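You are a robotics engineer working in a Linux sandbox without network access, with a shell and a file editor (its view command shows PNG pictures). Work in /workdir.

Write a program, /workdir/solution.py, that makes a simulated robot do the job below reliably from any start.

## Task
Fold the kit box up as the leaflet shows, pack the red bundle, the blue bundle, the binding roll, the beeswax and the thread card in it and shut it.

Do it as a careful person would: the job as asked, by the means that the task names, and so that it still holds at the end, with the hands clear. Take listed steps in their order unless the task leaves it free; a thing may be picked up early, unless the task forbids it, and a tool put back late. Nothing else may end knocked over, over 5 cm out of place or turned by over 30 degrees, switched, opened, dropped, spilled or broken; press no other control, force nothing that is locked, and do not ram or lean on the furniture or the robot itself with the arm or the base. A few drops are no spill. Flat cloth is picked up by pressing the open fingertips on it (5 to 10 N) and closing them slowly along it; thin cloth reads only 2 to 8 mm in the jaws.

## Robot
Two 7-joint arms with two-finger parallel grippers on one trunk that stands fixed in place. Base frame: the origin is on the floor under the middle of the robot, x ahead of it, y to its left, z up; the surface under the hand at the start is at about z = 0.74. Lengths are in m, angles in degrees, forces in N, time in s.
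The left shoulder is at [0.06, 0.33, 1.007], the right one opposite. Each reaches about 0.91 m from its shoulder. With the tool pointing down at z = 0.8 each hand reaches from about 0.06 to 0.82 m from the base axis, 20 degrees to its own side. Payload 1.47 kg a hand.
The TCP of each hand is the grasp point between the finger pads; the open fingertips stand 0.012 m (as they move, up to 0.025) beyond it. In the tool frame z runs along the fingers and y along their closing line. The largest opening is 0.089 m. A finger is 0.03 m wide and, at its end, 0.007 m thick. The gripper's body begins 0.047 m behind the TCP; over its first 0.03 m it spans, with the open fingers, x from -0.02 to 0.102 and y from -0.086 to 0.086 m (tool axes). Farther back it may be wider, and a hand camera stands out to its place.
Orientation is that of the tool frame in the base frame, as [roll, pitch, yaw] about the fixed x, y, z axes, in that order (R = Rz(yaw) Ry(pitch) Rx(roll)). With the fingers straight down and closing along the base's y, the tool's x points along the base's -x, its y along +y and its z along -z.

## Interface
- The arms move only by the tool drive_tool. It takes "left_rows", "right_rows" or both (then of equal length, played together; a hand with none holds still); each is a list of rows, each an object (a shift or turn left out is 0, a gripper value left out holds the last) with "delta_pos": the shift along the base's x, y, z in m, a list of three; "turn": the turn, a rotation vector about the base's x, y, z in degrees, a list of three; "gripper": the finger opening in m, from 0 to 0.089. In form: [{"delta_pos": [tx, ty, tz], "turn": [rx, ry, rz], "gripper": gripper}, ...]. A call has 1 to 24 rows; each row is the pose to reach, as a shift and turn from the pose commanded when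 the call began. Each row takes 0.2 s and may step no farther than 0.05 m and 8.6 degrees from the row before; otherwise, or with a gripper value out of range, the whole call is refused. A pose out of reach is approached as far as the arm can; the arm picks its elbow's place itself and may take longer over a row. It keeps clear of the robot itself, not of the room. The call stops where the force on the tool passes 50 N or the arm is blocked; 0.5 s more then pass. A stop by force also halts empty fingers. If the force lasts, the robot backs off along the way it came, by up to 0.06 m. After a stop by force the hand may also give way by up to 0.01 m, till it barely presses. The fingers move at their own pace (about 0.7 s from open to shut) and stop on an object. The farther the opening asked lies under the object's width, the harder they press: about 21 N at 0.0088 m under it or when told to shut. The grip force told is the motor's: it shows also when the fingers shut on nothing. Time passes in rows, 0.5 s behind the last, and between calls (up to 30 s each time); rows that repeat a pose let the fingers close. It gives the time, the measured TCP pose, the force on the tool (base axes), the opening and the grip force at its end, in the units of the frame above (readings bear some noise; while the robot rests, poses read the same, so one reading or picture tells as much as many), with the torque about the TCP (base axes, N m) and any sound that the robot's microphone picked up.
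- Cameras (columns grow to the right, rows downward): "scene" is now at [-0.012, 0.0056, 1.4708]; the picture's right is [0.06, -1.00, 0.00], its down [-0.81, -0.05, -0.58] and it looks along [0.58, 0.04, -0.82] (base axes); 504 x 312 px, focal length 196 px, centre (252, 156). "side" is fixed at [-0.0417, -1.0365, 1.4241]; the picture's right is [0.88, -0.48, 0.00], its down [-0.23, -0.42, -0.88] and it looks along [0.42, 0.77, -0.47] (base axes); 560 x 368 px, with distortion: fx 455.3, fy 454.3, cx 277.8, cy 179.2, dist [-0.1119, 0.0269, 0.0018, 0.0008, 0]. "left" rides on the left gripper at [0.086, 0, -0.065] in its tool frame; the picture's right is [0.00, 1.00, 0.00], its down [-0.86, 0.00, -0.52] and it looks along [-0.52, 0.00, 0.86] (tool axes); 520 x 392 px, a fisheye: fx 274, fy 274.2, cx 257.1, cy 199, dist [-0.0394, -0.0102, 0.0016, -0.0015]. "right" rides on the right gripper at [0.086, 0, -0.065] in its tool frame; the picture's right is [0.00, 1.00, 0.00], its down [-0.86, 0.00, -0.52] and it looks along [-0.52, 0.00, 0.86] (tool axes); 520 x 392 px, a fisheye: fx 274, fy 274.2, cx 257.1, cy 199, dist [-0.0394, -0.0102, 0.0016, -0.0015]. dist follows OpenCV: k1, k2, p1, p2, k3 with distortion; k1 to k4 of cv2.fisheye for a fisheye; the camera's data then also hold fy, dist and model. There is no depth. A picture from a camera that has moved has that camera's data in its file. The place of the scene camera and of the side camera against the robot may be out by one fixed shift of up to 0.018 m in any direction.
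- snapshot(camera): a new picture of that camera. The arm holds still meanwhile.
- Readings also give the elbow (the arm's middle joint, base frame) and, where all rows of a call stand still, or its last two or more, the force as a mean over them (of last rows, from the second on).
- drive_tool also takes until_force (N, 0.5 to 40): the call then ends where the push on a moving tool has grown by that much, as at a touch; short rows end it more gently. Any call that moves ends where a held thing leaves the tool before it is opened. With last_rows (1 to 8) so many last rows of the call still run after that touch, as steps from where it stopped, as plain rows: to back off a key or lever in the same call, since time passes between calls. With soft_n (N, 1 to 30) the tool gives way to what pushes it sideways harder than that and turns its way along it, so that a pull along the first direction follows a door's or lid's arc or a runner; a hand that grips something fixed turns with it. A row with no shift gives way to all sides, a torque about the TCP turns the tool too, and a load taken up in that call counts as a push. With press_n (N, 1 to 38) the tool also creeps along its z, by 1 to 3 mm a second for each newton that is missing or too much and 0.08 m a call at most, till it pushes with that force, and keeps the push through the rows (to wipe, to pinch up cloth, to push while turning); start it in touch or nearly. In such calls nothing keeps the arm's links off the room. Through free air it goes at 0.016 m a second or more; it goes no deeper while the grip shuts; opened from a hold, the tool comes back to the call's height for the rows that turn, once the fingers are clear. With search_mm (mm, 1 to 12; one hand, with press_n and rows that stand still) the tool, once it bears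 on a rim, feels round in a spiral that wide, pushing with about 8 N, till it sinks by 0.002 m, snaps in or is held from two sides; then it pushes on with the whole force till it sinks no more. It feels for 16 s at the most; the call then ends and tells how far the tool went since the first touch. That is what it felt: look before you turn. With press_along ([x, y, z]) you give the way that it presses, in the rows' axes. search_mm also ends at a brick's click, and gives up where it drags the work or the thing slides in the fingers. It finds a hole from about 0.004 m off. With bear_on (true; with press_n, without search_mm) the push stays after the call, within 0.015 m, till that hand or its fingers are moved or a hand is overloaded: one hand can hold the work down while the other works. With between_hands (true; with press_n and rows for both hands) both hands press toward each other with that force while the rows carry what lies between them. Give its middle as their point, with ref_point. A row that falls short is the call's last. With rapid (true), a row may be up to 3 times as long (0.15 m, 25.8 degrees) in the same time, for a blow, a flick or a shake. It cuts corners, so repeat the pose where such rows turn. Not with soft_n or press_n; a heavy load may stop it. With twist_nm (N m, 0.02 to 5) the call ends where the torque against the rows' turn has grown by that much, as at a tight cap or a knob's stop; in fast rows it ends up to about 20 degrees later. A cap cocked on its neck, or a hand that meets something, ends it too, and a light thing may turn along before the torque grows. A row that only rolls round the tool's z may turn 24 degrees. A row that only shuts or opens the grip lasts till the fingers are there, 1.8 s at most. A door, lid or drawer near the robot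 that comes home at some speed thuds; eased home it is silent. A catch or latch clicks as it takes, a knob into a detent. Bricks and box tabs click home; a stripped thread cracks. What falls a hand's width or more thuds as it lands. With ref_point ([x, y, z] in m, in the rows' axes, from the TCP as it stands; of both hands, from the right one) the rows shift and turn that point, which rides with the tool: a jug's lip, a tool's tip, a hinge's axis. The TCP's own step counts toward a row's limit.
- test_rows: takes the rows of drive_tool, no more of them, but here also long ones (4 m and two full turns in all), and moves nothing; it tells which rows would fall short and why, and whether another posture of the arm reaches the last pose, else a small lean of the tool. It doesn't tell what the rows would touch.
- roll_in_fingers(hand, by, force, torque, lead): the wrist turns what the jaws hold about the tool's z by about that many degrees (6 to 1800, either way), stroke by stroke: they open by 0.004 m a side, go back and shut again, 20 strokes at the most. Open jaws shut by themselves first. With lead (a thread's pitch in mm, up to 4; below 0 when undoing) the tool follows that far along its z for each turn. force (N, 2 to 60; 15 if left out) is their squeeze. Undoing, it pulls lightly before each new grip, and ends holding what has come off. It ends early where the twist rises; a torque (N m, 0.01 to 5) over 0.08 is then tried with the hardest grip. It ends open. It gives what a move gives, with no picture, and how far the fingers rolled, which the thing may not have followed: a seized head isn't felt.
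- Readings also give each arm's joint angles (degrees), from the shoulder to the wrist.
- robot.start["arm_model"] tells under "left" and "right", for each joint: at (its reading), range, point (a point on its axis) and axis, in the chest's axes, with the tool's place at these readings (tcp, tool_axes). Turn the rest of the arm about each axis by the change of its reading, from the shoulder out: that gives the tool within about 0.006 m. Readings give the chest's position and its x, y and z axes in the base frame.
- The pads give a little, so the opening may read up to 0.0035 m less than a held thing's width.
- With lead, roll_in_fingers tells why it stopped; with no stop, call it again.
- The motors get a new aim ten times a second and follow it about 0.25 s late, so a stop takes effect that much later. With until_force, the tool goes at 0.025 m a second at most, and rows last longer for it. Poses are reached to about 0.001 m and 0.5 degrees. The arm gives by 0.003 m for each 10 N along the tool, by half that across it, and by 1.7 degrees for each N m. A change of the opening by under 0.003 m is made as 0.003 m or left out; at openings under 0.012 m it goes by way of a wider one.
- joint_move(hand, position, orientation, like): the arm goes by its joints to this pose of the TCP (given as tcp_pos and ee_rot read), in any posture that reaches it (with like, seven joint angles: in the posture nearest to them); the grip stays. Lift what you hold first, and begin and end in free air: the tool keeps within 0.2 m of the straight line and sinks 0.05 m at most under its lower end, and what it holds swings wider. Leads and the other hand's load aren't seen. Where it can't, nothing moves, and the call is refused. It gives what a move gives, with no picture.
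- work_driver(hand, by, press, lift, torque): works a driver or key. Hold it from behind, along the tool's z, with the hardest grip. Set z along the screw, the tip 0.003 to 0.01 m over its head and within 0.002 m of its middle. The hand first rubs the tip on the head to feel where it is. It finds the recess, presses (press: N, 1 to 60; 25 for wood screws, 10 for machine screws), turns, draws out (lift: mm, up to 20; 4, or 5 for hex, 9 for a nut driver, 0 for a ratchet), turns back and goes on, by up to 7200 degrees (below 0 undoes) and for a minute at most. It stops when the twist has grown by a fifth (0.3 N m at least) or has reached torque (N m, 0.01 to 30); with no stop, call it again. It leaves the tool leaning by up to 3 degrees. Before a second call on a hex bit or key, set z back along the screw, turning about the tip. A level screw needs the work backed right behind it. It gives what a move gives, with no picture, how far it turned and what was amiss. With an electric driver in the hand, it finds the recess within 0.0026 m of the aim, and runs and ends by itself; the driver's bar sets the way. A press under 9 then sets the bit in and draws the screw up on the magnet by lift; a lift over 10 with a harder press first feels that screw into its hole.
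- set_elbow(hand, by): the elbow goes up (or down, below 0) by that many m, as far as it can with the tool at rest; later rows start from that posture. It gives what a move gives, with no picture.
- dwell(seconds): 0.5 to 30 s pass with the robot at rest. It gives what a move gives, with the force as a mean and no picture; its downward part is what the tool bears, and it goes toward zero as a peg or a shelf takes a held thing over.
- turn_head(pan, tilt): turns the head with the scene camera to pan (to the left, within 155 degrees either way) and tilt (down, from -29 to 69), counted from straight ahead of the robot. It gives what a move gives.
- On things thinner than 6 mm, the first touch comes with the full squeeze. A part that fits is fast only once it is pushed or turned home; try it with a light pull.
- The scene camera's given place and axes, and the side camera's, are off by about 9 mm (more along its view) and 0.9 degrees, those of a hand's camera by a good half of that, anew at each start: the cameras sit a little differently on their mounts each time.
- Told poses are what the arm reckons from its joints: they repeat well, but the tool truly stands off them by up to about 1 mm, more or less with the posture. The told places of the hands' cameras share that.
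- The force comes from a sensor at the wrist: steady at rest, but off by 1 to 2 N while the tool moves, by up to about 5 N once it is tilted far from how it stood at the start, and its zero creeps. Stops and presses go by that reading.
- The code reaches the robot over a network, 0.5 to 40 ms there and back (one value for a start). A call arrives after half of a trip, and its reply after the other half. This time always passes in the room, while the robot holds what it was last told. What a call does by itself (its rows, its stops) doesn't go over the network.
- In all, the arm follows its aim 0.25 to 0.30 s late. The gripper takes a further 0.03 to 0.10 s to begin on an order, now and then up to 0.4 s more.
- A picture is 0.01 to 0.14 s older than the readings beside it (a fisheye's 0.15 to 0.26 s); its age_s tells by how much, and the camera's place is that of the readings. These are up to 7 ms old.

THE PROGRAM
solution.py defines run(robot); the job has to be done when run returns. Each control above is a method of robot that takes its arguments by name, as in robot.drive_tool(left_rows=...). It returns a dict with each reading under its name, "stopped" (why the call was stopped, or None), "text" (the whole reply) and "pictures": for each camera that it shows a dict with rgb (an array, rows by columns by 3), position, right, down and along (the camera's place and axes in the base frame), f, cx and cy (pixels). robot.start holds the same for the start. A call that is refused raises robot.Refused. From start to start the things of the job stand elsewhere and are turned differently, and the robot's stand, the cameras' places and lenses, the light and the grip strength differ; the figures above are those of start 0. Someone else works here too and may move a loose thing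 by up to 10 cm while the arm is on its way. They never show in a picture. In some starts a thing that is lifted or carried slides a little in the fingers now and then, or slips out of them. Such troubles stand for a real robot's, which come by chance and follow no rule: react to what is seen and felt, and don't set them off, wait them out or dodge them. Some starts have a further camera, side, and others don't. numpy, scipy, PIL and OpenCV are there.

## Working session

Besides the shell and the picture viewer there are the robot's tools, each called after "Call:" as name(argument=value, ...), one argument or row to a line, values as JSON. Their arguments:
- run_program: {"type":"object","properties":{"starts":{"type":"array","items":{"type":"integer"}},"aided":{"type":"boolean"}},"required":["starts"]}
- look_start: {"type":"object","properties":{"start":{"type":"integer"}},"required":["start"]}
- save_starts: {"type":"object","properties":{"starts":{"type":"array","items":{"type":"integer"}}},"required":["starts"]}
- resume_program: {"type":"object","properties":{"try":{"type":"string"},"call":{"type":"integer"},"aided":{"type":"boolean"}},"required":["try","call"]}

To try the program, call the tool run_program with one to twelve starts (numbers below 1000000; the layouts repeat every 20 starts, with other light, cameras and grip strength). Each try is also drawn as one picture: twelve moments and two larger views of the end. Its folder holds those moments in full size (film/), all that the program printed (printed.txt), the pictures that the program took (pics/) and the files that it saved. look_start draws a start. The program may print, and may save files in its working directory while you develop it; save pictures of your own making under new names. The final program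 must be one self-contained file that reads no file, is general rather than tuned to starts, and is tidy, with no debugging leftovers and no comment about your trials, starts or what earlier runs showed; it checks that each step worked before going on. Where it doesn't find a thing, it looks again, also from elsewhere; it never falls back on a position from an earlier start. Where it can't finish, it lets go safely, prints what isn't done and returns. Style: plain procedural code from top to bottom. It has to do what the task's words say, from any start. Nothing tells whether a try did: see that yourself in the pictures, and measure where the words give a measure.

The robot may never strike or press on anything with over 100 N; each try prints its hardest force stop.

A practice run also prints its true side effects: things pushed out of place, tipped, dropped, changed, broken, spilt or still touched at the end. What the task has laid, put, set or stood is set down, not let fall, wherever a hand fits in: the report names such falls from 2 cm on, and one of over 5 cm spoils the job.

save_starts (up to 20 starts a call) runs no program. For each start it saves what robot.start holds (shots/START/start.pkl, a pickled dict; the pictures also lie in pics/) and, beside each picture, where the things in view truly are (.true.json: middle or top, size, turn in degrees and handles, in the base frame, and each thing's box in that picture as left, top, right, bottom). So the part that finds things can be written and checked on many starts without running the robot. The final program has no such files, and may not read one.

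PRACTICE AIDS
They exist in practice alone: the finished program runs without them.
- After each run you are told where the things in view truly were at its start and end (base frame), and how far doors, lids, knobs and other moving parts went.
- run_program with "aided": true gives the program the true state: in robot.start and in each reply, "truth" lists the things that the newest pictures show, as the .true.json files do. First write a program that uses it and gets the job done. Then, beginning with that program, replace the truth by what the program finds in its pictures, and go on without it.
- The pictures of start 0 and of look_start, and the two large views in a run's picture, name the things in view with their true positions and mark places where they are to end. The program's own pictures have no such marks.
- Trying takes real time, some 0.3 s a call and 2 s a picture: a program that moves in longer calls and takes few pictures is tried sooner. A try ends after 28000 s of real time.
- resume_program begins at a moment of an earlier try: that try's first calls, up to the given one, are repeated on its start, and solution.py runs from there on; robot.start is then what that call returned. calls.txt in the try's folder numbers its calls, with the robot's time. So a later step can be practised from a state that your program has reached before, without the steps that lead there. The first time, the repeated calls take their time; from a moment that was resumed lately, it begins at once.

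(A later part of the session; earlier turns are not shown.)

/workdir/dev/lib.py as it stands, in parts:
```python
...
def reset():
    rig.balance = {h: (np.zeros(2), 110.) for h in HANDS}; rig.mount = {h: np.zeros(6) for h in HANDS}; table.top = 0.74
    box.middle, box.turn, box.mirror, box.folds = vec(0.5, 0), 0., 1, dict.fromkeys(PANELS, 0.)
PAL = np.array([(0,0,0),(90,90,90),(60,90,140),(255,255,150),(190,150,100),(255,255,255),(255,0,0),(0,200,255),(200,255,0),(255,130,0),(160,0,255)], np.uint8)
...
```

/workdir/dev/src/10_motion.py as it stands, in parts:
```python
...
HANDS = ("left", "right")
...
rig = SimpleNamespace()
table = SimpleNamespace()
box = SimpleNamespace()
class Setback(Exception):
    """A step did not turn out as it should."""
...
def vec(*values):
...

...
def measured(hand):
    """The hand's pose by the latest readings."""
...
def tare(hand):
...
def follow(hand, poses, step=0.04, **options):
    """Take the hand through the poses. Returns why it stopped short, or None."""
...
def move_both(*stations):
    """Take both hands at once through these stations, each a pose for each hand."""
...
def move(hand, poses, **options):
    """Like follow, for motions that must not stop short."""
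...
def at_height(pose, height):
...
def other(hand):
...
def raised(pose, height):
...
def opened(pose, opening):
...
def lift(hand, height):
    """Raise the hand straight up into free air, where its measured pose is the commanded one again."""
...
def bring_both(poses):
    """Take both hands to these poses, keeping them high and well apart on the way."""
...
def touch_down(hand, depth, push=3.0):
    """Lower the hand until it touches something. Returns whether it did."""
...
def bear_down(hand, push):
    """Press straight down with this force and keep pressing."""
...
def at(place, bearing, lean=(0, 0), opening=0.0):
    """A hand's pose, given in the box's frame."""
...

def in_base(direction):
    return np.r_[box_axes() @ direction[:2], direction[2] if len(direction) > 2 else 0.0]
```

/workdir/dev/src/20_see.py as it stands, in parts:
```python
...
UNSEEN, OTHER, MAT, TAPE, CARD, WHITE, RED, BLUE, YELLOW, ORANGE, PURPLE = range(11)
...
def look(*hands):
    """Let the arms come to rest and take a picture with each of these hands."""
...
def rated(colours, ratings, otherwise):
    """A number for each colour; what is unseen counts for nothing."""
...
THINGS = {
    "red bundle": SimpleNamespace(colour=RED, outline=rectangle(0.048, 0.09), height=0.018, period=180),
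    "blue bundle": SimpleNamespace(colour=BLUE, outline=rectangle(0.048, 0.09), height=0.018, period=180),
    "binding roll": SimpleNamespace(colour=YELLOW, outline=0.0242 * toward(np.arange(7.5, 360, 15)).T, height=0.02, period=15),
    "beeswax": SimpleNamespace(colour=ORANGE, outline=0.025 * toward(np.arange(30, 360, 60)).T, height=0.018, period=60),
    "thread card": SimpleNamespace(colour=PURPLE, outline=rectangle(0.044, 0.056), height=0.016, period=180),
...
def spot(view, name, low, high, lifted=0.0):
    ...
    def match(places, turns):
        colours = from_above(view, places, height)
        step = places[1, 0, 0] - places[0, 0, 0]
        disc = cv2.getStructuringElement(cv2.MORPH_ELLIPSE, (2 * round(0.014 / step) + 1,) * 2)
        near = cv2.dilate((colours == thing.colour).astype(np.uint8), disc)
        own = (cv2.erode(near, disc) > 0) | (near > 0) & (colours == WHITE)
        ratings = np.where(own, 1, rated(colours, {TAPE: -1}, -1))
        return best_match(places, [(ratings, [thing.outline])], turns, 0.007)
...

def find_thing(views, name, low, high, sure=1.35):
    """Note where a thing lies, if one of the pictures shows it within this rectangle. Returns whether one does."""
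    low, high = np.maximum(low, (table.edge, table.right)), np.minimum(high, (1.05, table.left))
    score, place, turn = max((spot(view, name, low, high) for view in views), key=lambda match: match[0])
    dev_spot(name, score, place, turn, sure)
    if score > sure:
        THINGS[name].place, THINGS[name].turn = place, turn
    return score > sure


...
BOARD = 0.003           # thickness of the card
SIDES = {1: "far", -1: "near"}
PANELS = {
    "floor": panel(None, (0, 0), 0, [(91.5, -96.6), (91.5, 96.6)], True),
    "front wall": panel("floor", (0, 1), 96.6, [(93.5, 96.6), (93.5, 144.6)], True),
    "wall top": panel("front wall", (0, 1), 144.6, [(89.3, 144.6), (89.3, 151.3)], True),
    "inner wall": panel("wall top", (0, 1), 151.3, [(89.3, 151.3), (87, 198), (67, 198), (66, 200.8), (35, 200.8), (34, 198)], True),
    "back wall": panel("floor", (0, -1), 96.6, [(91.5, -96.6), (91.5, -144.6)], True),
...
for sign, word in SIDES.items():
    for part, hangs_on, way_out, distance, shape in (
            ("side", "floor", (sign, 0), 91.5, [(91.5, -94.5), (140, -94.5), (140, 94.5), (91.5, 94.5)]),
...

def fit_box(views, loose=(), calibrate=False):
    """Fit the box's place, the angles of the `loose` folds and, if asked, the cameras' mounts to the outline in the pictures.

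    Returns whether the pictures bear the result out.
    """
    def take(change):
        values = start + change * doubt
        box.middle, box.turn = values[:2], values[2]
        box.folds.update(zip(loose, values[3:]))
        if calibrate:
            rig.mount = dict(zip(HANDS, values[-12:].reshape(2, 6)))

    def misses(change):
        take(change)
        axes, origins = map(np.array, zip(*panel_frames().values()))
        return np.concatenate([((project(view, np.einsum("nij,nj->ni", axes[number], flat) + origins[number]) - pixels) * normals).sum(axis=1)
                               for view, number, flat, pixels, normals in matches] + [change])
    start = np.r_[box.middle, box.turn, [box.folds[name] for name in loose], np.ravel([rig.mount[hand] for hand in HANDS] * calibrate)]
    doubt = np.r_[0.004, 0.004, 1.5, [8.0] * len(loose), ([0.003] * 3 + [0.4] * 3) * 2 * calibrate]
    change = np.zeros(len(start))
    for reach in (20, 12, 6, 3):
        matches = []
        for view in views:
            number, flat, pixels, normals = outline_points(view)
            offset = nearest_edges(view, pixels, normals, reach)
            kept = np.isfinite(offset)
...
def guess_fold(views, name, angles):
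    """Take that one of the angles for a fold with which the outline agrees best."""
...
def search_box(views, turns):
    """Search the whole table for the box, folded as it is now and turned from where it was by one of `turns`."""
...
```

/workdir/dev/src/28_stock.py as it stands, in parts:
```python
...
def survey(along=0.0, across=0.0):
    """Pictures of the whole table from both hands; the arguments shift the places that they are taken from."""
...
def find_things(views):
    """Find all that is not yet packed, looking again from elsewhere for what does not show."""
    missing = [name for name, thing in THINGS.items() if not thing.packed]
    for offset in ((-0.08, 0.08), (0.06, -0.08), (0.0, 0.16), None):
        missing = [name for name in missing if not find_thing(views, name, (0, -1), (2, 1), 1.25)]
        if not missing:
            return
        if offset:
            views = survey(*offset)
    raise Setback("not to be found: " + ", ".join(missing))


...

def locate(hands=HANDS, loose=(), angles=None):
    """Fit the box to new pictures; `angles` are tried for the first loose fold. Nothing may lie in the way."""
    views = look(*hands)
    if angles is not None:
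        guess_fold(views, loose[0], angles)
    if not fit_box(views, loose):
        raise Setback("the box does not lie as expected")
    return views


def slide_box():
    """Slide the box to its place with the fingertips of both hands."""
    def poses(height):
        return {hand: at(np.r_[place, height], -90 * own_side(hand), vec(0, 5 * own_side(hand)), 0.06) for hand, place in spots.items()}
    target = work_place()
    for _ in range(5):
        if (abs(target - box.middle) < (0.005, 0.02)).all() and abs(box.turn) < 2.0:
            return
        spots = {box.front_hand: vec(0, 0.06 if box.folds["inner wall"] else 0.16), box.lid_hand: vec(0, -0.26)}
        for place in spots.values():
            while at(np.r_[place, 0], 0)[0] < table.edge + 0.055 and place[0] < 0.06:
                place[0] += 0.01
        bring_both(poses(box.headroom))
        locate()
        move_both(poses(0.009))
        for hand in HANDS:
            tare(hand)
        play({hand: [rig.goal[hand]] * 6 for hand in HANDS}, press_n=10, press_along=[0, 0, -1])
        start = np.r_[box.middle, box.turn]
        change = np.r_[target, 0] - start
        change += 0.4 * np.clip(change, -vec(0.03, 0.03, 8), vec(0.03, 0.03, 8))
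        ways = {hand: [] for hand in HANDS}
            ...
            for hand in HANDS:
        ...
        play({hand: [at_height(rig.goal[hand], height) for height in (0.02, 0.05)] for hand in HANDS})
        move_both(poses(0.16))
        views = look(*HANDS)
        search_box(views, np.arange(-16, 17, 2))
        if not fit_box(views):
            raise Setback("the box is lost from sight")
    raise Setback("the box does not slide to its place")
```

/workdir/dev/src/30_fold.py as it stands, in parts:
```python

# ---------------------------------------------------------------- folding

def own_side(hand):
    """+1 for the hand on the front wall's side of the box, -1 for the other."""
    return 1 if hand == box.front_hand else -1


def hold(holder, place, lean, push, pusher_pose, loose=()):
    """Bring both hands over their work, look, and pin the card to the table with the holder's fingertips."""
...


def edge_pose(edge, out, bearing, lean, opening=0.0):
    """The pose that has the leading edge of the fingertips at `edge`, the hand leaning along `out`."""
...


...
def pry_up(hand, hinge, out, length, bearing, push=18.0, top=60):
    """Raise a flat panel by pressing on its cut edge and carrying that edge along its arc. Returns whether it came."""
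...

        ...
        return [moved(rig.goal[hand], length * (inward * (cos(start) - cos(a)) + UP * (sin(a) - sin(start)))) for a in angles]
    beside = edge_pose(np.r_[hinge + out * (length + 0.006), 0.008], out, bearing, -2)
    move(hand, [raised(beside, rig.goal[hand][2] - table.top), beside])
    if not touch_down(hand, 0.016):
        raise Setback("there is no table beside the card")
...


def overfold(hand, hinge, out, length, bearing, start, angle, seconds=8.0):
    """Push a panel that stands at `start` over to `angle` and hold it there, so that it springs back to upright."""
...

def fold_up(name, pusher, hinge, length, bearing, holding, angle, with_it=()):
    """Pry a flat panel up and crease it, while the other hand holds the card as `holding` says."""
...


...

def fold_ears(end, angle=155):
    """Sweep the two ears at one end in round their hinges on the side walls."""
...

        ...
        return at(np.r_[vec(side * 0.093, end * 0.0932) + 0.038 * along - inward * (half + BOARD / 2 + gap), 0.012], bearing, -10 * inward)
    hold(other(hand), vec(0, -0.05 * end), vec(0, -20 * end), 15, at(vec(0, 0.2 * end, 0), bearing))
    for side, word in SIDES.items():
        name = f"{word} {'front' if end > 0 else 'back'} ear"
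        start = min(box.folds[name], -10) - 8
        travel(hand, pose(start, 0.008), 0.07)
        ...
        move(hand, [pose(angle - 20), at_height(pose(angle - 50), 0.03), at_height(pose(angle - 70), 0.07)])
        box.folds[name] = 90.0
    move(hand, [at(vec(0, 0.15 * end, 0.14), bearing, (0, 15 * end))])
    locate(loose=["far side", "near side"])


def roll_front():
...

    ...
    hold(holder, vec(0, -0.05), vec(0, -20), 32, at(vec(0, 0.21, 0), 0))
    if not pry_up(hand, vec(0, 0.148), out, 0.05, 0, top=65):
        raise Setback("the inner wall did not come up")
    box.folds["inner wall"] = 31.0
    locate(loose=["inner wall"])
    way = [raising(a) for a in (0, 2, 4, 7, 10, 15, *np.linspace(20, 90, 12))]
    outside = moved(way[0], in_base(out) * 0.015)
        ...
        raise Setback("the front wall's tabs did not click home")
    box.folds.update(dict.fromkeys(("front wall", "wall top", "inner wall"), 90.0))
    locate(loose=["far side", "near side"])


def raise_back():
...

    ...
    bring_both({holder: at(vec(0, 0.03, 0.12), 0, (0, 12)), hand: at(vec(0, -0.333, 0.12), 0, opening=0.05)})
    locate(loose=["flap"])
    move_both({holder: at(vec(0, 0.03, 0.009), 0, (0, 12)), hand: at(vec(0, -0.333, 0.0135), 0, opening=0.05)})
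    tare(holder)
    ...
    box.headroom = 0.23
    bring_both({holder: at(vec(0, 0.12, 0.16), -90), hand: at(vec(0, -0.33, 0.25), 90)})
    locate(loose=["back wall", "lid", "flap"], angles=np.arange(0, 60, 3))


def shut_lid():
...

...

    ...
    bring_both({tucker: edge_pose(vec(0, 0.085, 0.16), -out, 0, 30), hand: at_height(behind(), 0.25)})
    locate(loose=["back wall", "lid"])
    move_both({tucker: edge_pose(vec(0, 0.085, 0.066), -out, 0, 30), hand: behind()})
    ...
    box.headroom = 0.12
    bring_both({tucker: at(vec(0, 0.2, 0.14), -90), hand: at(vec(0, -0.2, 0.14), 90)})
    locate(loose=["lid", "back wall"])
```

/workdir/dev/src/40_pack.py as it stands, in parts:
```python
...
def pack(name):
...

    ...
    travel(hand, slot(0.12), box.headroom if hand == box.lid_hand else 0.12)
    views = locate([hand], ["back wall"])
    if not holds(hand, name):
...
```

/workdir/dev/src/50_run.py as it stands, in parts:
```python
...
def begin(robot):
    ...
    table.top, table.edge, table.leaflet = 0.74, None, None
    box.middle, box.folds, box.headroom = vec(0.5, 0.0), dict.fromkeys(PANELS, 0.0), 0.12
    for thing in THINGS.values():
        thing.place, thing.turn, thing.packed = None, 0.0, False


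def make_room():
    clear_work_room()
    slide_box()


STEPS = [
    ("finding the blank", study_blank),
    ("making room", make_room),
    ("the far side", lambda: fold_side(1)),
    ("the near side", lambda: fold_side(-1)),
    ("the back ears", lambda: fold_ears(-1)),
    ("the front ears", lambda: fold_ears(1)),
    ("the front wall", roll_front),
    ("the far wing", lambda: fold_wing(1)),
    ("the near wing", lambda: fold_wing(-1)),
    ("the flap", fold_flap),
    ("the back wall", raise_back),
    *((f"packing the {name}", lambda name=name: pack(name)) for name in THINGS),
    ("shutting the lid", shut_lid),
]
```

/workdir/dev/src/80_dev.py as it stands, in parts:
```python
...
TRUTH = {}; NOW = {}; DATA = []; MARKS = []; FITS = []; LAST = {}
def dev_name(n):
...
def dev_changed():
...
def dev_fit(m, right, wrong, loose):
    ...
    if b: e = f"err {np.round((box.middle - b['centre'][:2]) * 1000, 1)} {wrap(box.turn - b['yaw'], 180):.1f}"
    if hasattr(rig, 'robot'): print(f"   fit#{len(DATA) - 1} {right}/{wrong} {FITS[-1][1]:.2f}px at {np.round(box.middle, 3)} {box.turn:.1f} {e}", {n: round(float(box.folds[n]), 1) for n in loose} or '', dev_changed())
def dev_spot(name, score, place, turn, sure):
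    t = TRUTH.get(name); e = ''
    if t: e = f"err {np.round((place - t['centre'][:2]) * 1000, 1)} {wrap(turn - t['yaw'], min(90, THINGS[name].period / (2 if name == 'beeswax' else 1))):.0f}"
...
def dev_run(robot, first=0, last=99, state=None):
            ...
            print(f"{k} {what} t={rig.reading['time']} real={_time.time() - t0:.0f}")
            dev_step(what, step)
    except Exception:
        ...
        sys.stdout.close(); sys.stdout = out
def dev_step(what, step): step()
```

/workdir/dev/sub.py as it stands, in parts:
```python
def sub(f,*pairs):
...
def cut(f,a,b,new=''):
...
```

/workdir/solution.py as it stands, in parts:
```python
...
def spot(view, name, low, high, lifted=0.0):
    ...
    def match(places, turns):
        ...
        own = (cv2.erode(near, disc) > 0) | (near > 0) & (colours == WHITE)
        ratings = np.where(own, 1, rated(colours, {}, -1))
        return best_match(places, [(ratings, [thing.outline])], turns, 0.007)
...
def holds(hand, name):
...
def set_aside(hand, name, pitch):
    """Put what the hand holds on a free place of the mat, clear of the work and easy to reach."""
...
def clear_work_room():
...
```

```bash
cd /workdir && cat > /tmp/e.py <<'E'
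exec(open('/workdir/dev/sub.py').read())
sub('20_see.py','rated(colours, {TAPE: -1}, -1))','rated(colours, {}, -1))','sure=1.35','sure=1.25')
sub('28_stock.py','(0, -1), (2, 1), 1.25)','(0, -1), (2, 1), 1.05)')
sub('20_see.py','def fit_box(views, loose=(), calibrate=False):\n    """Fit the box\'s place, the angles of the `loose` folds and','def fit_box(views, calibrate=False):\n    """Fit the box\'s place, the angles of its folds and',
'''    start = np.r_[box.middle, box.turn, [box''','''    loose = [name for name, angle in box.folds.items() if angle and name not in box.hidden]
    start = np.r_[box.middle, box.turn, [box''')
cut('28_stock.py','def locate(','def slide_box','''def locate(*hands):
    """Fit the box to new pictures from where the hands are."""
    views = look(*hands or HANDS)
    if not fit_box(views):
        raise Setback("the box does not lie as expected")
    return views


def recognise_box(views):
    """Fit the box to pictures that show all of it, searching for it and for the folds that are in doubt."""
    for search in (False, True):
        if search:
            search_box(views, np.arange(-40, 41, 4))
        for name in box.in_doubt * 2:
            guess_fold(views, name, np.arange(-10 * ("ear" in name), 111, 5))
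        if fit_box(views):
            box.in_doubt = []
            return
    raise Setback("the box is lost from sight")


def inspect():
    """Look the whole box over from above, and note anything that has been moved into the way."""
    height = max(box.headroom, 0.18)
    bring_both({hand: at(vec(0, v, height), -90 * own_side(hand), (0, 6 * own_side(hand)))
                for hand, v in ((box.front_hand, 0.0), (box.lid_hand, -0.28))})
    views = look(*HANDS)
    recognise_box(views)
    for name, thing in THINGS.items():
        if not thing.packed:
            find_thing(views, name, box.middle - (0.22, 0.42), box.middle + (0.22, 0.42), 1.45)


def take_stock():
    """Find the box and all things anew."""
    views = survey()
    recognise_box(views)
    find_things(views)


''')
sub('28_stock.py','''        move_both(poses(0.16))
        views = look(*HANDS)
        search_box(views, np.arange(-16, 17, 2))
        if not fit_box(views):
            raise Setback("the box is lost from sight")
''','''        move_both(poses(0.18))
        views = look(*HANDS)
        search_box(views, np.arange(-16, 17, 2))
        recognise_box(views)
''',
'''def slide_box():
    """Slide the box to its place with the fingertips of both hands."""''','''def slide_box(slack=1.0):
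    """Slide the box to its place with the fingertips of both hands, if it is off by more than `slack` times what is usual."""''',
'''        if (abs(target - box.middle) < (0.005, 0.02)).all() and abs(box.turn) < 2.0:
            return
''','''        if (abs(np.r_[target - box.middle, box.turn]) < slack * vec(0.005, 0.02, 2.0)).all():
            return
        slack = 1.0
''',
'''    for part''' if False else 'def take_stock','def take_stock')
sub('30_fold.py','''def own_side(hand):
    """+1 for the hand on the front wall's side of the box, -1 for the other."""
    return 1 if hand == box.front_hand else -1


''','')
sub('10_motion.py','def in_base(','''def own_side(hand):
    """+1 for the hand on the front wall's side of the box, -1 for the other."""
    return 1 if hand == box.front_hand else -1


def in_base(''')
cut('30_fold.py','def hold(','def edge_pose','''def hold(holder, place, lean, push, pusher_pose):
    """Bring both hands over their work and pin the card to the table with the holder's fingertips."""
    def pinning(height):
        return at(np.r_[place, height], -90 * own_side(holder), lean)
    bring_both({holder: pinning(0.12), other(holder): at_height(pusher_pose, 0.12)})
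    locate()
    move(holder, [pinning(0.12), pinning(0.06), pinning(0.012)], step=0.02)
    tare(holder)
    bear_down(holder, push)
    locate()


''')
sub('30_fold.py','''out * (length + 0.006), 0.008], out, bearing, -2)
    move(hand, [raised(beside, rig.goal[hand][2] - table.top), beside])
    if not touch_down(hand, 0.016):''','''out * (length + 0.006), 0.012], out, bearing, -2)
    move(hand, [raised(beside, rig.goal[hand][2] - table.top), beside])
    if not touch_down(hand, 0.02):''')
cut('30_fold.py','def fold_up(','def fold_ears','''def fold_up(name, pusher, hinge, length, bearing, holding, rest, with_it=()):
    """Pry a flat panel up and crease it until it rests at about this angle, the other hand holding as `holding` says."""
    out = PANELS[name].out[:2]
    angle = rest / SPRING_BACK
    for _ in range(4):
        if box.folds[name] > rest - 4:
            return
        hold(other(pusher), *holding, 32, edge_pose(np.r_[hinge + out * length, 0], out, bearing, 0))
        box.in_doubt = [name]
        if box.folds[name] < 15:
            if not pry_up(pusher, hinge, out, length, bearing):
                raise Setback(f"the {name} did not come up")
            box.folds[name] = 28.0
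            locate()
        overfold(pusher, hinge, out, length, bearing, box.folds[name], angle)
        box.folds.update({name: rest} | dict.fromkeys(with_it, -10.0))
        inspect()
        angle = min(angle + (rest - box.folds[name]) / SPRING_BACK, 166)
    raise Setback(f"the {name} does not stay up")


def fold_side(side):
    pusher = box.front_hand if side > 0 else box.lid_hand
    own = own_side(pusher)
    fold_up(SIDES[side] + " side", pusher, vec(side * 0.0915, 0), 0.0485, -90 * own,
            (vec(-side * 0.028, -own * 0.012), vec(-14 * side, -16 * own)), 88, [SIDES[side] + " front ear", SIDES[side] + " back ear"])


def fold_wing(side):
    fold_up(SIDES[side] + " wing", box.lid_hand, vec(side * 0.087, -0.24), 0.0385, 90,
            (vec(-side * 0.028, -0.228), vec(-14 * side, 16)), 92)


def fold_flap():
    fold_up("flap", box.lid_hand, vec(0, -0.3276), 0.0385, 0, (vec(0, -0.19), vec(0, 20)), 63)


''')
sub('30_fold.py','# ---------------------------------------------------------------- folding\n','# ---------------------------------------------------------------- folding\nSPRING_BACK = 0.59      # a crease comes to rest at about this share of the angle that it was folded to\n\n',
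'''    hold(other(hand), vec(0, -0.05 * end)''','''    ears = {side: f"{word} {'front' if end > 0 else 'back'} ear" for side, word in SIDES.items()}
    hold(other(hand), vec(0, -0.05 * end)''',
'''    for side, word in SIDES.items():
        name = f"{word} {'front' if end > 0 else 'back'} ear"
''','''    for side, name in ears.items():
        if name in box.hidden:
            continue
''',
'''        box.folds[name] = 90.0
    move(hand, [at(vec(0, 0.15 * end, 0.14), bearing, (0, 15 * end))])
    locate(loose=["far side", "near side"])
''','''        box.folds[name] = 90.0
        box.hidden.add(name)
    inspect()
''',
'''    if not pry_up(hand, vec(0, 0.148), out, 0.05, 0, top=65):
        raise Setback("the inner wall did not come up")
    box.folds["inner wall"] = 31.0
    locate(loose=["inner wall"])
''','''    box.in_doubt = list(FRONT)
    if box.folds["inner wall"] < 15:
        if not pry_up(hand, vec(0, 0.148), out, 0.05, 0, top=65):
            raise Setback("the inner wall did not come up")
        box.folds["inner wall"] = 31.0
        locate()
''',
'''    box.folds.update(dict.fromkeys(("front wall", "wall top", "inner wall"), 90.0))
    locate(loose=["far side", "near side"])
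''','''    box.folds.update(dict.fromkeys(FRONT, 90.0))
    box.hidden.update(FRONT[1:])
    box.in_doubt = []
    inspect()
''',
'''    locate(loose=["flap"])
''','''    locate()
''',
'''    bring_both({holder: at(vec(0, 0.12, 0.16), -90), hand: at(vec(0, -0.33, 0.25), 90)})
    locate(loose=["back wall", "lid", "flap"], angles=np.arange(0, 60, 3))
''','''    box.in_doubt = ["back wall"]
    inspect()
''',
'locate(loose=["back wall", "lid"])','locate()',
'''    bring_both({tucker: at(vec(0, 0.2, 0.14), -90), hand: at(vec(0, -0.2, 0.14), 90)})
    locate(loose=["lid", "back wall"])
''','''    box.hidden.update(("flap", "far wing", "near wing"))
    inspect()
''')
sub('20_see.py','SIDES = {1: "far", -1: "near"}\n','SIDES = {1: "far", -1: "near"}\nFRONT = ("front wall", "wall top", "inner wall")\n')
sub('40_pack.py','locate([hand], ["back wall"])','locate(hand)')
cut('50_run.py','def make_room','STEPS = [','''def make_room():
    """Clear the room that the folding needs and bring the box into it."""
    clear_work_room()
    slide_box(3.0 if any(box.folds.values()) else 1.0)


def let_go():
    """Set down what a hand holds, free the fingers and raise both hands."""
    for hand in HANDS:
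        rig.goal[hand] = measured(hand)
    held, rig.holding = rig.holding, None
    if held and holds(*held):
        set_aside(*held, 0)
    for hand in HANDS:
        follow(hand, [opened(rig.goal[hand], max(rig.goal[hand][6], 0.02))] * 3)
        lift(hand, box.headroom)


def carry_out(what, step):
    """Do one step of the job, taking stock and trying again after a setback. Returns whether it got done."""
    for attempt in range(5):
        try:
            if attempt:
                let_go()
            if attempt and step != study_blank:
                take_stock()
            if step != study_blank and not box.folds["back wall"]:
                make_room()
            step()
            return True
        except (Setback, rig.robot.Refused) as trouble:
            print(f"{what}: {trouble}")
            dev_trouble()
    return False


''')
sub('50_run.py','''    ("making room", make_room),
''','','dict.fromkeys(PANELS, 0.0), 0.12\n','dict.fromkeys(PANELS, 0.0), 0.12\n    box.in_doubt, box.hidden = [], set()\n')
sub('80_dev.py','''            dev_step(what, step)''','''            if not carry_out(what, step): break''','def dev_step(what, step): step()','''DEV_TROUBLES = [2]
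def dev_trouble():
    print('      at', [f'{f.name}:{f.lineno}' for f in traceback.extract_tb(__import__('sys').exc_info()[2])][1:], rig.reading['time'])
    DEV_TROUBLES[0] -= 1
    if DEV_TROUBLES[0] < 0: raise RuntimeError('enough')''',
"{n: round(float(box.folds[n]), 1) for n in loose} or '', dev_changed())","dev_folds(loose), dev_changed())",
"def dev_spot(name, score, place, turn, sure):\n","""def dev_folds(loose):
    true = {dev_name(n): v['now'] for n, v in TRUTH.items() if 'now' in v and n.startswith('kit')}
    return ' '.join(f"{''.join(w[0] for w in n.split())}={box.folds[n]:.0f}({true.get(n, 999):.0f})" for n in loose)
def dev_spot(name, score, place, turn, sure):
    if sure == 1.45 and not (score > sure and np.linalg.norm(place - THINGS[name].place) > 0.01): return
""")
E
python3 /tmp/e.py; sed -i "s/dict.fromkeys(PANELS, 0.)$/dict.fromkeys(PANELS, 0.); box.hidden = set(); box.in_doubt = []/" dev/lib.py; echo 'def run(robot): dev_run(robot)' > dev/t.py; dev/build.sh && python3 -m pyflakes solution.py 2>&1 | head
```

```text
python3.13: No module named pyflakes
```

Call:
run_program(
  starts=[40,41,42,56,49],
  aided=true,
)

```text
start 40: the program ran to its end; ended at 1176 s after 793 calls; force stops 0; side effects: none; picture: runs/041_start40/film.png
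truly, at the start (base frame, m): kit box middle [0.439, 0.138, 0.741], turned 154.0 degrees; red bundle middle [0.43, 0.472, 0.749], turned 112.0 degrees; kit box inside top [0.439, 0.137, 0.743], turned 154.0 degrees; blue bundle middle [0.671, 0.326, 0.749], turned -91.0 degrees; binding roll middle [0.53, -0.173, 0.75], turned -59.0 degrees; beeswax middle [0.395, -0.43, 0.749], turned 23.0 degrees; thread card middle [0.744, -0.265, 0.748], turned -120.0 degrees; kit box right side middle [0.335, 0.188, 0.741], turned to 0.0 degrees (shut 90.0, open 0.0); kit box front wall middle [0.492, 0.247, 0.741], turned to -0.0 degrees (shut 90.0, open 0.0); kit box right front ear middle [0.389, 0.299, 0.741], turned to -0.0 degrees (shut 90.0, open 0.0); kit box wall top middle [0.504, 0.271, 0.741], turned to -0.0 degrees (shut 90.0, open 0.0); kit box left lid wing middle [0.43, -0.124, 0.741], turned to 0.0 degrees (shut 90.0, open 0.0); kit box inner wall middle [0.516, 0.296, 0.741], turned to 0.0 degrees (shut 90.0, open 0.0); kit box left back ear middle [0.491, -0.02, 0.741], turned to 0.0 degrees (shut 90.0, open 0.0); kit box left side middle [0.544, 0.088, 0.741], turned to 0.0 degrees (shut 90.0, open 0.0); kit box back wall middle [0.387, 0.029, 0.741], turned to -0.0 degrees (shut 90.0, open 0.0)
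truly, at the end (base frame, m): kit box middle [0.477, 0.077, 0.741], turned -177.0 degrees; red bundle middle [0.522, 0.037, 0.752], turned 94.0 degrees; kit box inside top [0.477, 0.075, 0.743], turned -177.0 degrees; blue bundle middle [0.448, 0.065, 0.752], turned -177.0 degrees; binding roll middle [0.44, 0.014, 0.753], turned 0.0 degrees; beeswax middle [0.511, 0.121, 0.752], turned 3.0 degrees; thread card middle [0.437, 0.122, 0.751], turned 3.0 degrees; kit box lid middle [0.478, 0.07, 0.789], turned to 92.9 degrees (shut 90.0, open 0.0); kit box wall top middle [0.473, 0.17, 0.79], turned to 86.3 degrees (shut 90.0, open 0.0); kit box lid flap middle [0.473, 0.162, 0.769], turned to 86.8 degrees (shut 90.0, open 0.0); kit box left lid wing middle [0.565, 0.077, 0.77], turned to 88.2 degrees (shut 90.0, open 0.0); kit box right lid wing middle [0.391, 0.069, 0.77], turned to 90.5 degrees (shut 90.0, open 0.0); kit box inner wall middle [0.473, 0.166, 0.766], turned to 92.8 degrees (shut 90.0, open 0.0); kit box left side middle [0.569, 0.081, 0.766], turned to 89.4 degrees (shut 90.0, open 0.0); kit box front wall middle [0.473, 0.174, 0.766], turned to 89.4 degrees (shut 90.0, open 0.0); kit box right side middle [0.386, 0.072, 0.766], turned to 89.4 degrees (shut 90.0, open 0.0)
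truly, parts that move: kit box right side turns from 90 (shut) to 0 (open) degrees: 0 at the start, 0 to 149.3 on the way, 89.4 at the end; kit box front wall turns from 90 (shut) to 0 (open) degrees: -0 at the start, -0 to 90.6 on the way, 89.4 at the end; kit box right front ear turns from 90 (shut) to 0 (open) degrees: -0 at the start, -39.2 to 154 on the way, 89.6 at the end; kit box wall top turns from 90 (shut) to 0 (open) degrees: -0 at the start, -0.1 to 87.7 on the way, 86.3 at the end; kit box left lid wing turns from 90 (shut) to 0 (open) degrees: 0 at the start, 0 to 149.4 on the way, 88.2 at the end; kit box inner wall turns from 90 (shut) to 0 (open) degrees: 0 at the start, 0 to 125.1 on the way, 92.8 at the end; kit box left back ear turns from 90 (shut) to 0 (open) degrees: 0 at the start, -53.5 to 153.1 on the way, 89.4 at the end; kit box left side turns from 90 (shut) to 0 (open) degrees: 0 at the start, 0 to 153.3 on the way, 89.4 at the end

start 41: the program ran to its end; ended at 531 s after 366 calls; force stops 0; side effects: none; picture: runs/041_start41/film.png
truly, at the start (base frame, m): kit box middle [0.568, -0.009, 0.741], turned 38.0 degrees; red bundle middle [0.637, 0.429, 0.749], turned -144.0 degrees; kit box inside top [0.567, -0.007, 0.743], turned 38.0 degrees; blue bundle middle [0.444, 0.388, 0.749], turned -17.0 degrees; binding roll middle [0.603, -0.293, 0.75], turned 92.0 degrees; beeswax middle [0.696, -0.241, 0.749], turned 93.0 degrees; thread card middle [0.552, -0.428, 0.748], turned -101.0 degrees; kit box left front ear middle [0.553, -0.176, 0.741], turned to -0.0 degrees (shut 90.0, open 0.0); kit box lid middle [0.422, 0.177, 0.741], turned to 0.0 degrees (shut 90.0, open 0.0); kit box back wall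 middle [0.494, 0.086, 0.741], turned to -0.0 degrees (shut 90.0, open 0.0); kit box left lid wing middle [0.337, 0.114, 0.741], turned to 0.0 degrees (shut 90.0, open 0.0); kit box right lid wing middle [0.504, 0.245, 0.741], turned to 0.0 degrees (shut 90.0, open 0.0); kit box lid flap middle [0.354, 0.265, 0.741], turned to 0.0 degrees (shut 90.0, open 0.0); kit box left back ear middle [0.403, 0.015, 0.741], turned to 0.0 degrees (shut 90.0, open 0.0); kit box right back ear middle [0.585, 0.157, 0.741], turned to 0.0 degrees (shut 90.0, open 0.0); kit box inner wall middle [0.676, -0.147, 0.741], turned to 0.0 degrees (shut 90.0, open 0.0)
truly, at the end (base frame, m): kit box middle [0.484, -0.091, 0.742], turned -3.0 degrees; red bundle middle [0.637, 0.429, 0.749], turned -144.0 degrees; kit box inside top [0.485, -0.09, 0.743], turned -3.0 degrees; blue bundle middle [0.427, 0.441, 0.749], turned 17.0 degrees; binding roll middle [0.656, -0.366, 0.75], turned 88.0 degrees; beeswax middle [0.692, -0.446, 0.749], turned 50.0 degrees; thread card middle [0.552, -0.428, 0.748], turned -101.0 degrees; kit box right side middle [0.577, -0.096, 0.766], turned to 86.6 degrees (shut 90.0, open 0.0); kit box lid middle [0.497, 0.145, 0.741], turned to -0.0 degrees (shut 90.0, open 0.0); kit box lid flap middle [0.503, 0.256, 0.742], turned to 0.0 degrees (shut 90.0, open 0.0); kit box left side middle [0.372, -0.085, 0.754], turned to 31.2 degrees (shut 90.0, open 0.0); kit box right lid wing middle [0.603, 0.142, 0.742], turned to 0.1 degrees (shut 90.0, open 0.0); kit box left lid wing middle [0.391, 0.153, 0.742], turned to 0.1 degrees (shut 90.0, open 0.0); kit box front wall middle [0.478, -0.212, 0.742], turned to 0.0 degrees (shut 90.0, open 0.0); kit box back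 wall middle [0.491, 0.029, 0.742], turned to -0.0 degrees (shut 90.0, open 0.0); kit box right back ear middle [0.589, 0.023, 0.765], turned to -11.8 degrees (shut 90.0, open 0.0)
truly, parts that move: kit box left front ear turns from 90 (shut) to 0 (open) degrees: -0 at the start, -0 to -0 on the way, 0 at the end; kit box lid turns from 90 (shut) to 0 (open) degrees: 0 at the start, 0 to 0 on the way, -0 at the end; kit box back wall turns from 90 (shut) to 0 (open) degrees: -0 at the start, -0 to -0 on the way, -0 at the end; kit box left lid wing turns from 90 (shut) to 0 (open) degrees: 0 at the start, 0 to 0.1 on the way, 0.1 at the end; kit box right lid wing turns from 90 (shut) to 0 (open) degrees: 0 at the start, 0 to 0.1 on the way, 0.1 at the end; kit box lid flap turns from 90 (shut) to 0 (open) degrees: 0 at the start, 0 to 0 on the way, 0 at the end; kit box left back ear turns from 90 (shut) to 0 (open) degrees: 0 at the start, 0 to 0.1 on the way, 0.1 at the end; kit box right back ear turns from 90 (shut) to 0 (open) degrees: 0 at the start, -27.3 to 0 on the way, -11.8 at the end

start 42: the program ran to its end; ended at 166 s after 131 calls; force stops 0; side effects: kit box is still touched; picture: runs/041_start42/film.png
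truly, at the start (base frame, m): kit box middle [0.559, 0.081, 0.741], turned -166.0 degrees; red bundle middle [0.57, 0.393, 0.749], turned -4.0 degrees; kit box inside top [0.559, 0.08, 0.743], turned -166.0 degrees; blue bundle middle [0.592, 0.522, 0.749], turned -22.0 degrees; binding roll middle [0.641, -0.359, 0.75], turned 85.0 degrees; beeswax middle [0.864, -0.249, 0.749], turned 14.0 degrees; thread card middle [0.492, -0.399, 0.748], turned 71.0 degrees; kit box right front ear middle [0.417, 0.172, 0.741], turned to -0.0 degrees (shut 90.0, open 0.0); kit box front wall middle [0.53, 0.198, 0.741], turned to -0.0 degrees (shut 90.0, open 0.0); kit box right side middle [0.447, 0.053, 0.741], turned to 0.0 degrees (shut 90.0, open 0.0); kit box wall top middle [0.523, 0.225, 0.741], turned to -0.0 degrees (shut 90.0, open 0.0); kit box inner wall middle [0.517, 0.251, 0.741], turned to 0.0 degrees (shut 90.0, open 0.0); kit box right lid wing middle [0.514, -0.177, 0.741], turned to 0.0 degrees (shut 90.0, open 0.0); kit box left front ear middle [0.641, 0.228, 0.741], turned to -0.0 degrees (shut 90.0, open 0.0); kit box right back ear middle [0.476, -0.063, 0.741], turned to 0.0 degrees (shut 90.0, open 0.0); kit box left side middle [0.671, 0.109, 0.741], turned to 0.0 degrees (shut 90.0, open 0.0)
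truly, at the end (base frame, m): kit box middle [0.54, 0.09, 0.741], turned -177.0 degrees; red bundle middle [0.57, 0.393, 0.749], turned -4.0 degrees; kit box inside top [0.54, 0.088, 0.743], turned -177.0 degrees; blue bundle middle [0.592, 0.522, 0.749], turned -22.0 degrees; binding roll middle [0.641, -0.359, 0.75], turned 85.0 degrees; beeswax middle [0.864, -0.249, 0.749], turned 14.0 degrees; thread card middle [0.492, -0.399, 0.748], turned 71.0 degrees; kit box right side middle [0.424, 0.084, 0.742], turned to 0.0 degrees (shut 90.0, open 0.0); kit box back wall middle [0.545, -0.031, 0.742], turned to 0.0 degrees (shut 90.0, open 0.0); kit box right back ear middle [0.43, -0.036, 0.742], turned to 0.1 degrees (shut 90.0, open 0.0); kit box left side middle [0.655, 0.096, 0.742], turned to 0.1 degrees (shut 90.0, open 0.0); kit box front wall middle [0.534, 0.211, 0.742], turned to 0.1 degrees (shut 90.0, open 0.0); kit box right front ear middle [0.418, 0.207, 0.742], turned to 0.0 degrees (shut 90.0, open 0.0); kit box wall top middle [0.533, 0.238, 0.742], turned to -0.0 degrees (shut 90.0, open 0.0); kit box left back ear middle [0.661, -0.025, 0.742], turned to 0.0 degrees (shut 90.0, open 0.0); kit box left front ear middle [0.649, 0.218, 0.742], turned to 0.0 degrees (shut 90.0, open 0.0)
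truly, parts that move: kit box right front ear turns from 90 (shut) to 0 (open) degrees: -0 at the start, -0 to -0 on the way, 0 at the end; kit box front wall turns from 90 (shut) to 0 (open) degrees: -0 at the start, -0 to 0.1 on the way, 0.1 at the end; kit box right side turns from 90 (shut) to 0 (open) degrees: 0 at the start, 0 to 0 on the way, 0 at the end; kit box wall top turns from 90 (shut) to 0 (open) degrees: -0 at the start, -0.1 to -0 on the way, -0 at the end; kit box inner wall turns from 90 (shut) to 0 (open) degrees: 0 at the start, 0 to 0.1 on the way, 0 at the end; kit box right lid wing turns from 90 (shut) to 0 (open) degrees: 0 at the start, 0 to 0.1 on the way, 0.1 at the end; kit box left front ear turns from 90 (shut) to 0 (open) degrees: -0 at the start, -0 to -0 on the way, 0 at the end; kit box right back ear turns from 90 (shut) to 0 (open) degrees: 0 at the start, 0 to 0.1 on the way, 0.1 at the end

start 56: the program ran to its end; ended at 481 s after 321 calls; force stops 0; side effects: none; picture: runs/041_start56/film.png
truly, at the start (base frame, m): kit box middle [0.35, 0.05, 0.741], turned -174.0 degrees; red bundle middle [0.464, 0.353, 0.749], turned 133.0 degrees; kit box inside top [0.35, 0.048, 0.743], turned -174.0 degrees; blue bundle middle [0.674, 0.315, 0.749], turned -120.0 degrees; binding roll middle [0.287, -0.365, 0.75], turned -51.0 degrees; beeswax middle [0.527, -0.44, 0.749], turned -117.0 degrees; thread card middle [0.403, -0.452, 0.748], turned 108.0 degrees; kit box left front ear middle [0.453, 0.183, 0.741], turned to -0.0 degrees (shut 90.0, open 0.0); kit box left side middle [0.465, 0.061, 0.741], turned to 0.0 degrees (shut 90.0, open 0.0); kit box front wall middle [0.338, 0.17, 0.741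], turned to -0.0 degrees (shut 90.0, open 0.0); kit box wall top middle [0.336, 0.197, 0.741], turned to -0.0 degrees (shut 90.0, open 0.0); kit box inner wall middle [0.333, 0.224, 0.741], turned to 0.0 degrees (shut 90.0, open 0.0); kit box lid middle [0.373, -0.185, 0.741], turned to 0.0 degrees (shut 90.0, open 0.0); kit box left lid wing middle [0.479, -0.178, 0.741], turned to 0.0 degrees (shut 90.0, open 0.0); kit box lid flap middle [0.384, -0.296, 0.741], turned to 0.0 degrees (shut 90.0, open 0.0); kit box right lid wing middle [0.268, -0.199, 0.741], turned to 0.0 degrees (shut 90.0, open 0.0)
truly, at the end (base frame, m): kit box middle [0.389, 0.093, 0.742], turned 169.0 degrees; red bundle middle [0.464, 0.394, 0.749], turned -171.0 degrees; kit box inside top [0.389, 0.092, 0.743], turned 169.0 degrees; blue bundle middle [0.674, 0.315, 0.749], turned -120.0 degrees; binding roll middle [0.287, -0.365, 0.75], turned -51.0 degrees; beeswax middle [0.527, -0.44, 0.749], turned -117.0 degrees; thread card middle [0.403, -0.452, 0.748], turned 108.0 degrees; kit box inner wall middle [0.41, 0.198, 0.797], turned to 71.3 degrees (shut 90.0, open 0.0); kit box wall top middle [0.414, 0.218, 0.783], turned to 28.1 degrees (shut 90.0, open 0.0); kit box front wall middle [0.411, 0.203, 0.761], turned to 51.9 degrees (shut 90.0, open 0.0); kit box right front ear middle [0.344, 0.199, 0.768], turned to 87.9 degrees (shut 90.0, open 0.0); kit box left front ear middle [0.47, 0.173, 0.767], turned to 88.3 degrees (shut 90.0, open 0.0); kit box lid middle [0.342, -0.138, 0.741], turned to 0.0 degrees (shut 90.0, open 0.0); kit box right side middle [0.297, 0.112, 0.766], turned to 84.1 degrees (shut 90.0, open 0.0); kit box left side middle [0.48, 0.075, 0.766],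 turned to 86.8 degrees (shut 90.0, open 0.0); kit box lid flap middle [0.321, -0.247, 0.742], turned to 0.5 degrees (shut 90.0, open 0.0)
truly, parts that move: kit box left front ear turns from 90 (shut) to 0 (open) degrees: -0 at the start, -25.4 to 153.5 on the way, 88.3 at the end; kit box left side turns from 90 (shut) to 0 (open) degrees: 0 at the start, 0 to 145.3 on the way, 86.8 at the end; kit box front wall turns from 90 (shut) to 0 (open) degrees: -0 at the start, -0 to 90.6 on the way, 51.9 at the end; kit box wall top turns from 90 (shut) to 0 (open) degrees: -0 at the start, -0 to 58.5 on the way, 28.1 at the end; kit box inner wall turns from 90 (shut) to 0 (open) degrees: 0 at the start, 0 to 124.3 on the way, 71.3 at the end; kit box lid turns from 90 (shut) to 0 (open) degrees: 0 at the start, 0 to 0 on the way, 0 at the end; kit box left lid wing turns from 90 (shut) to 0 (open) degrees: 0 at the start, 0 to 0.2 on the way, 0.2 at the end; kit box lid flap turns from 90 (shut) to 0 (open) degrees: 0 at the start, 0 to 0.5 on the way, 0.5 at the end

start 49: the program ran to its end; ended at 674 s after 463 calls; force stops 0; side effects: none; picture: runs/041_start49/film.png
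truly, at the start (base frame, m): kit box middle [0.427, 0.108, 0.741], turned -178.0 degrees; red bundle middle [0.385, 0.39, 0.749], turned 114.0 degrees; kit box inside top [0.428, 0.107, 0.743], turned -178.0 degrees; blue bundle middle [0.536, 0.391, 0.749], turned -58.0 degrees; binding roll middle [0.49, -0.332, 0.75], turned 164.0 degrees; beeswax middle [0.638, -0.173, 0.749], turned -67.0 degrees; thread card middle [0.71, -0.169, 0.748], turned -169.0 degrees; kit box inner wall middle [0.422, 0.283, 0.741], turned to 0.0 degrees (shut 90.0, open 0.0); kit box wall top middle [0.422, 0.257, 0.741], turned to -0.0 degrees (shut 90.0, open 0.0); kit box front wall middle [0.423, 0.229, 0.741], turned to -0.0 degrees (shut 90.0, open 0.0); kit box left front ear middle [0.539, 0.235, 0.741], turned to -0.0 degrees (shut 90.0, open 0.0); kit box lid middle [0.436, -0.128, 0.741], turned to 0.0 degrees (shut 90.0, open 0.0); kit box right front ear middle [0.308, 0.227, 0.741], turned to -0.0 degrees (shut 90.0, open 0.0); kit box left lid wing middle [0.541, -0.127, 0.741], turned to 0.0 degrees (shut 90.0, open 0.0); kit box back wall middle [0.432, -0.012, 0.741], turned to -0.0 degrees (shut 90.0, open 0.0); kit box right lid wing middle [0.33, -0.135, 0.741], turned to 0.0 degrees (shut 90.0, open 0.0)
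truly, at the end (base frame, m): kit box middle [0.47, 0.076, 0.742], turned -176.0 degrees; red bundle middle [0.385, 0.39, 0.749], turned 114.0 degrees; kit box inside top [0.47, 0.074, 0.743], turned -176.0 degrees; blue bundle middle [0.536, 0.391, 0.749], turned -58.0 degrees; binding roll middle [0.489, -0.362, 0.75], turned 160.0 degrees; beeswax middle [0.694, -0.261, 0.749], turned -114.0 degrees; thread card middle [0.71, -0.169, 0.748], turned -169.0 degrees; kit box left lid wing middle [0.571, -0.158, 0.76], turned to 89.7 degrees (shut 90.0, open 0.0); kit box right lid wing middle [0.379, -0.17, 0.742], turned to 0.1 degrees (shut 90.0, open 0.0); kit box lid middle [0.484, -0.16, 0.741], turned to 0.0 degrees (shut 90.0, open 0.0); kit box left back ear middle [0.54, -0.014, 0.766], turned to 88.0 degrees (shut 90.0, open 0.0); kit box back wall middle [0.477, -0.045, 0.742], turned to -0.0 degrees (shut 90.0, open 0.0); kit box right back ear middle [0.411, -0.021, 0.766], turned to 90.0 degrees (shut 90.0, open 0.0); kit box lid flap middle [0.491, -0.271, 0.742], turned to 0.0 degrees (shut 90.0, open 0.0); kit box left side middle [0.561, 0.082, 0.766], turned to 89.1 degrees (shut 90.0, open 0.0); kit box right side middle [0.378, 0.07, 0.766], turned to 89.1 degrees (shut 90.0, open 0.0)
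truly, parts that move: kit box inner wall turns from 90 (shut) to 0 (open) degrees: 0 at the start, 0 to 123.8 on the way, 92.5 at the end; kit box wall top turns from 90 (shut) to 0 (open) degrees: -0 at the start, -0 to 87.7 on the way, 86.6 at the end; kit box front wall turns from 90 (shut) to 0 (open) degrees: -0 at the start, -0 to 90.7 on the way, 89.4 at the end; kit box left front ear turns from 90 (shut) to 0 (open) degrees: -0 at the start, -21.8 to 152.4 on the way, 89.6 at the end; kit box lid turns from 90 (shut) to 0 (open) degrees: 0 at the start, 0 to 0 on the way, 0 at the end; kit box right front ear turns from 90 (shut) to 0 (open) degrees: -0 at the start, -62.6 to 153 on the way, 89.6 at the end; kit box left lid wing turns from 90 (shut) to 0 (open) degrees: 0 at the start, 0 to 151.4 on the way, 89.7 at the end; kit box back wall turns from 90 (shut) to 0 (open) degrees: -0 at the start, -0 to 0.1 on the way, -0 at the end
```

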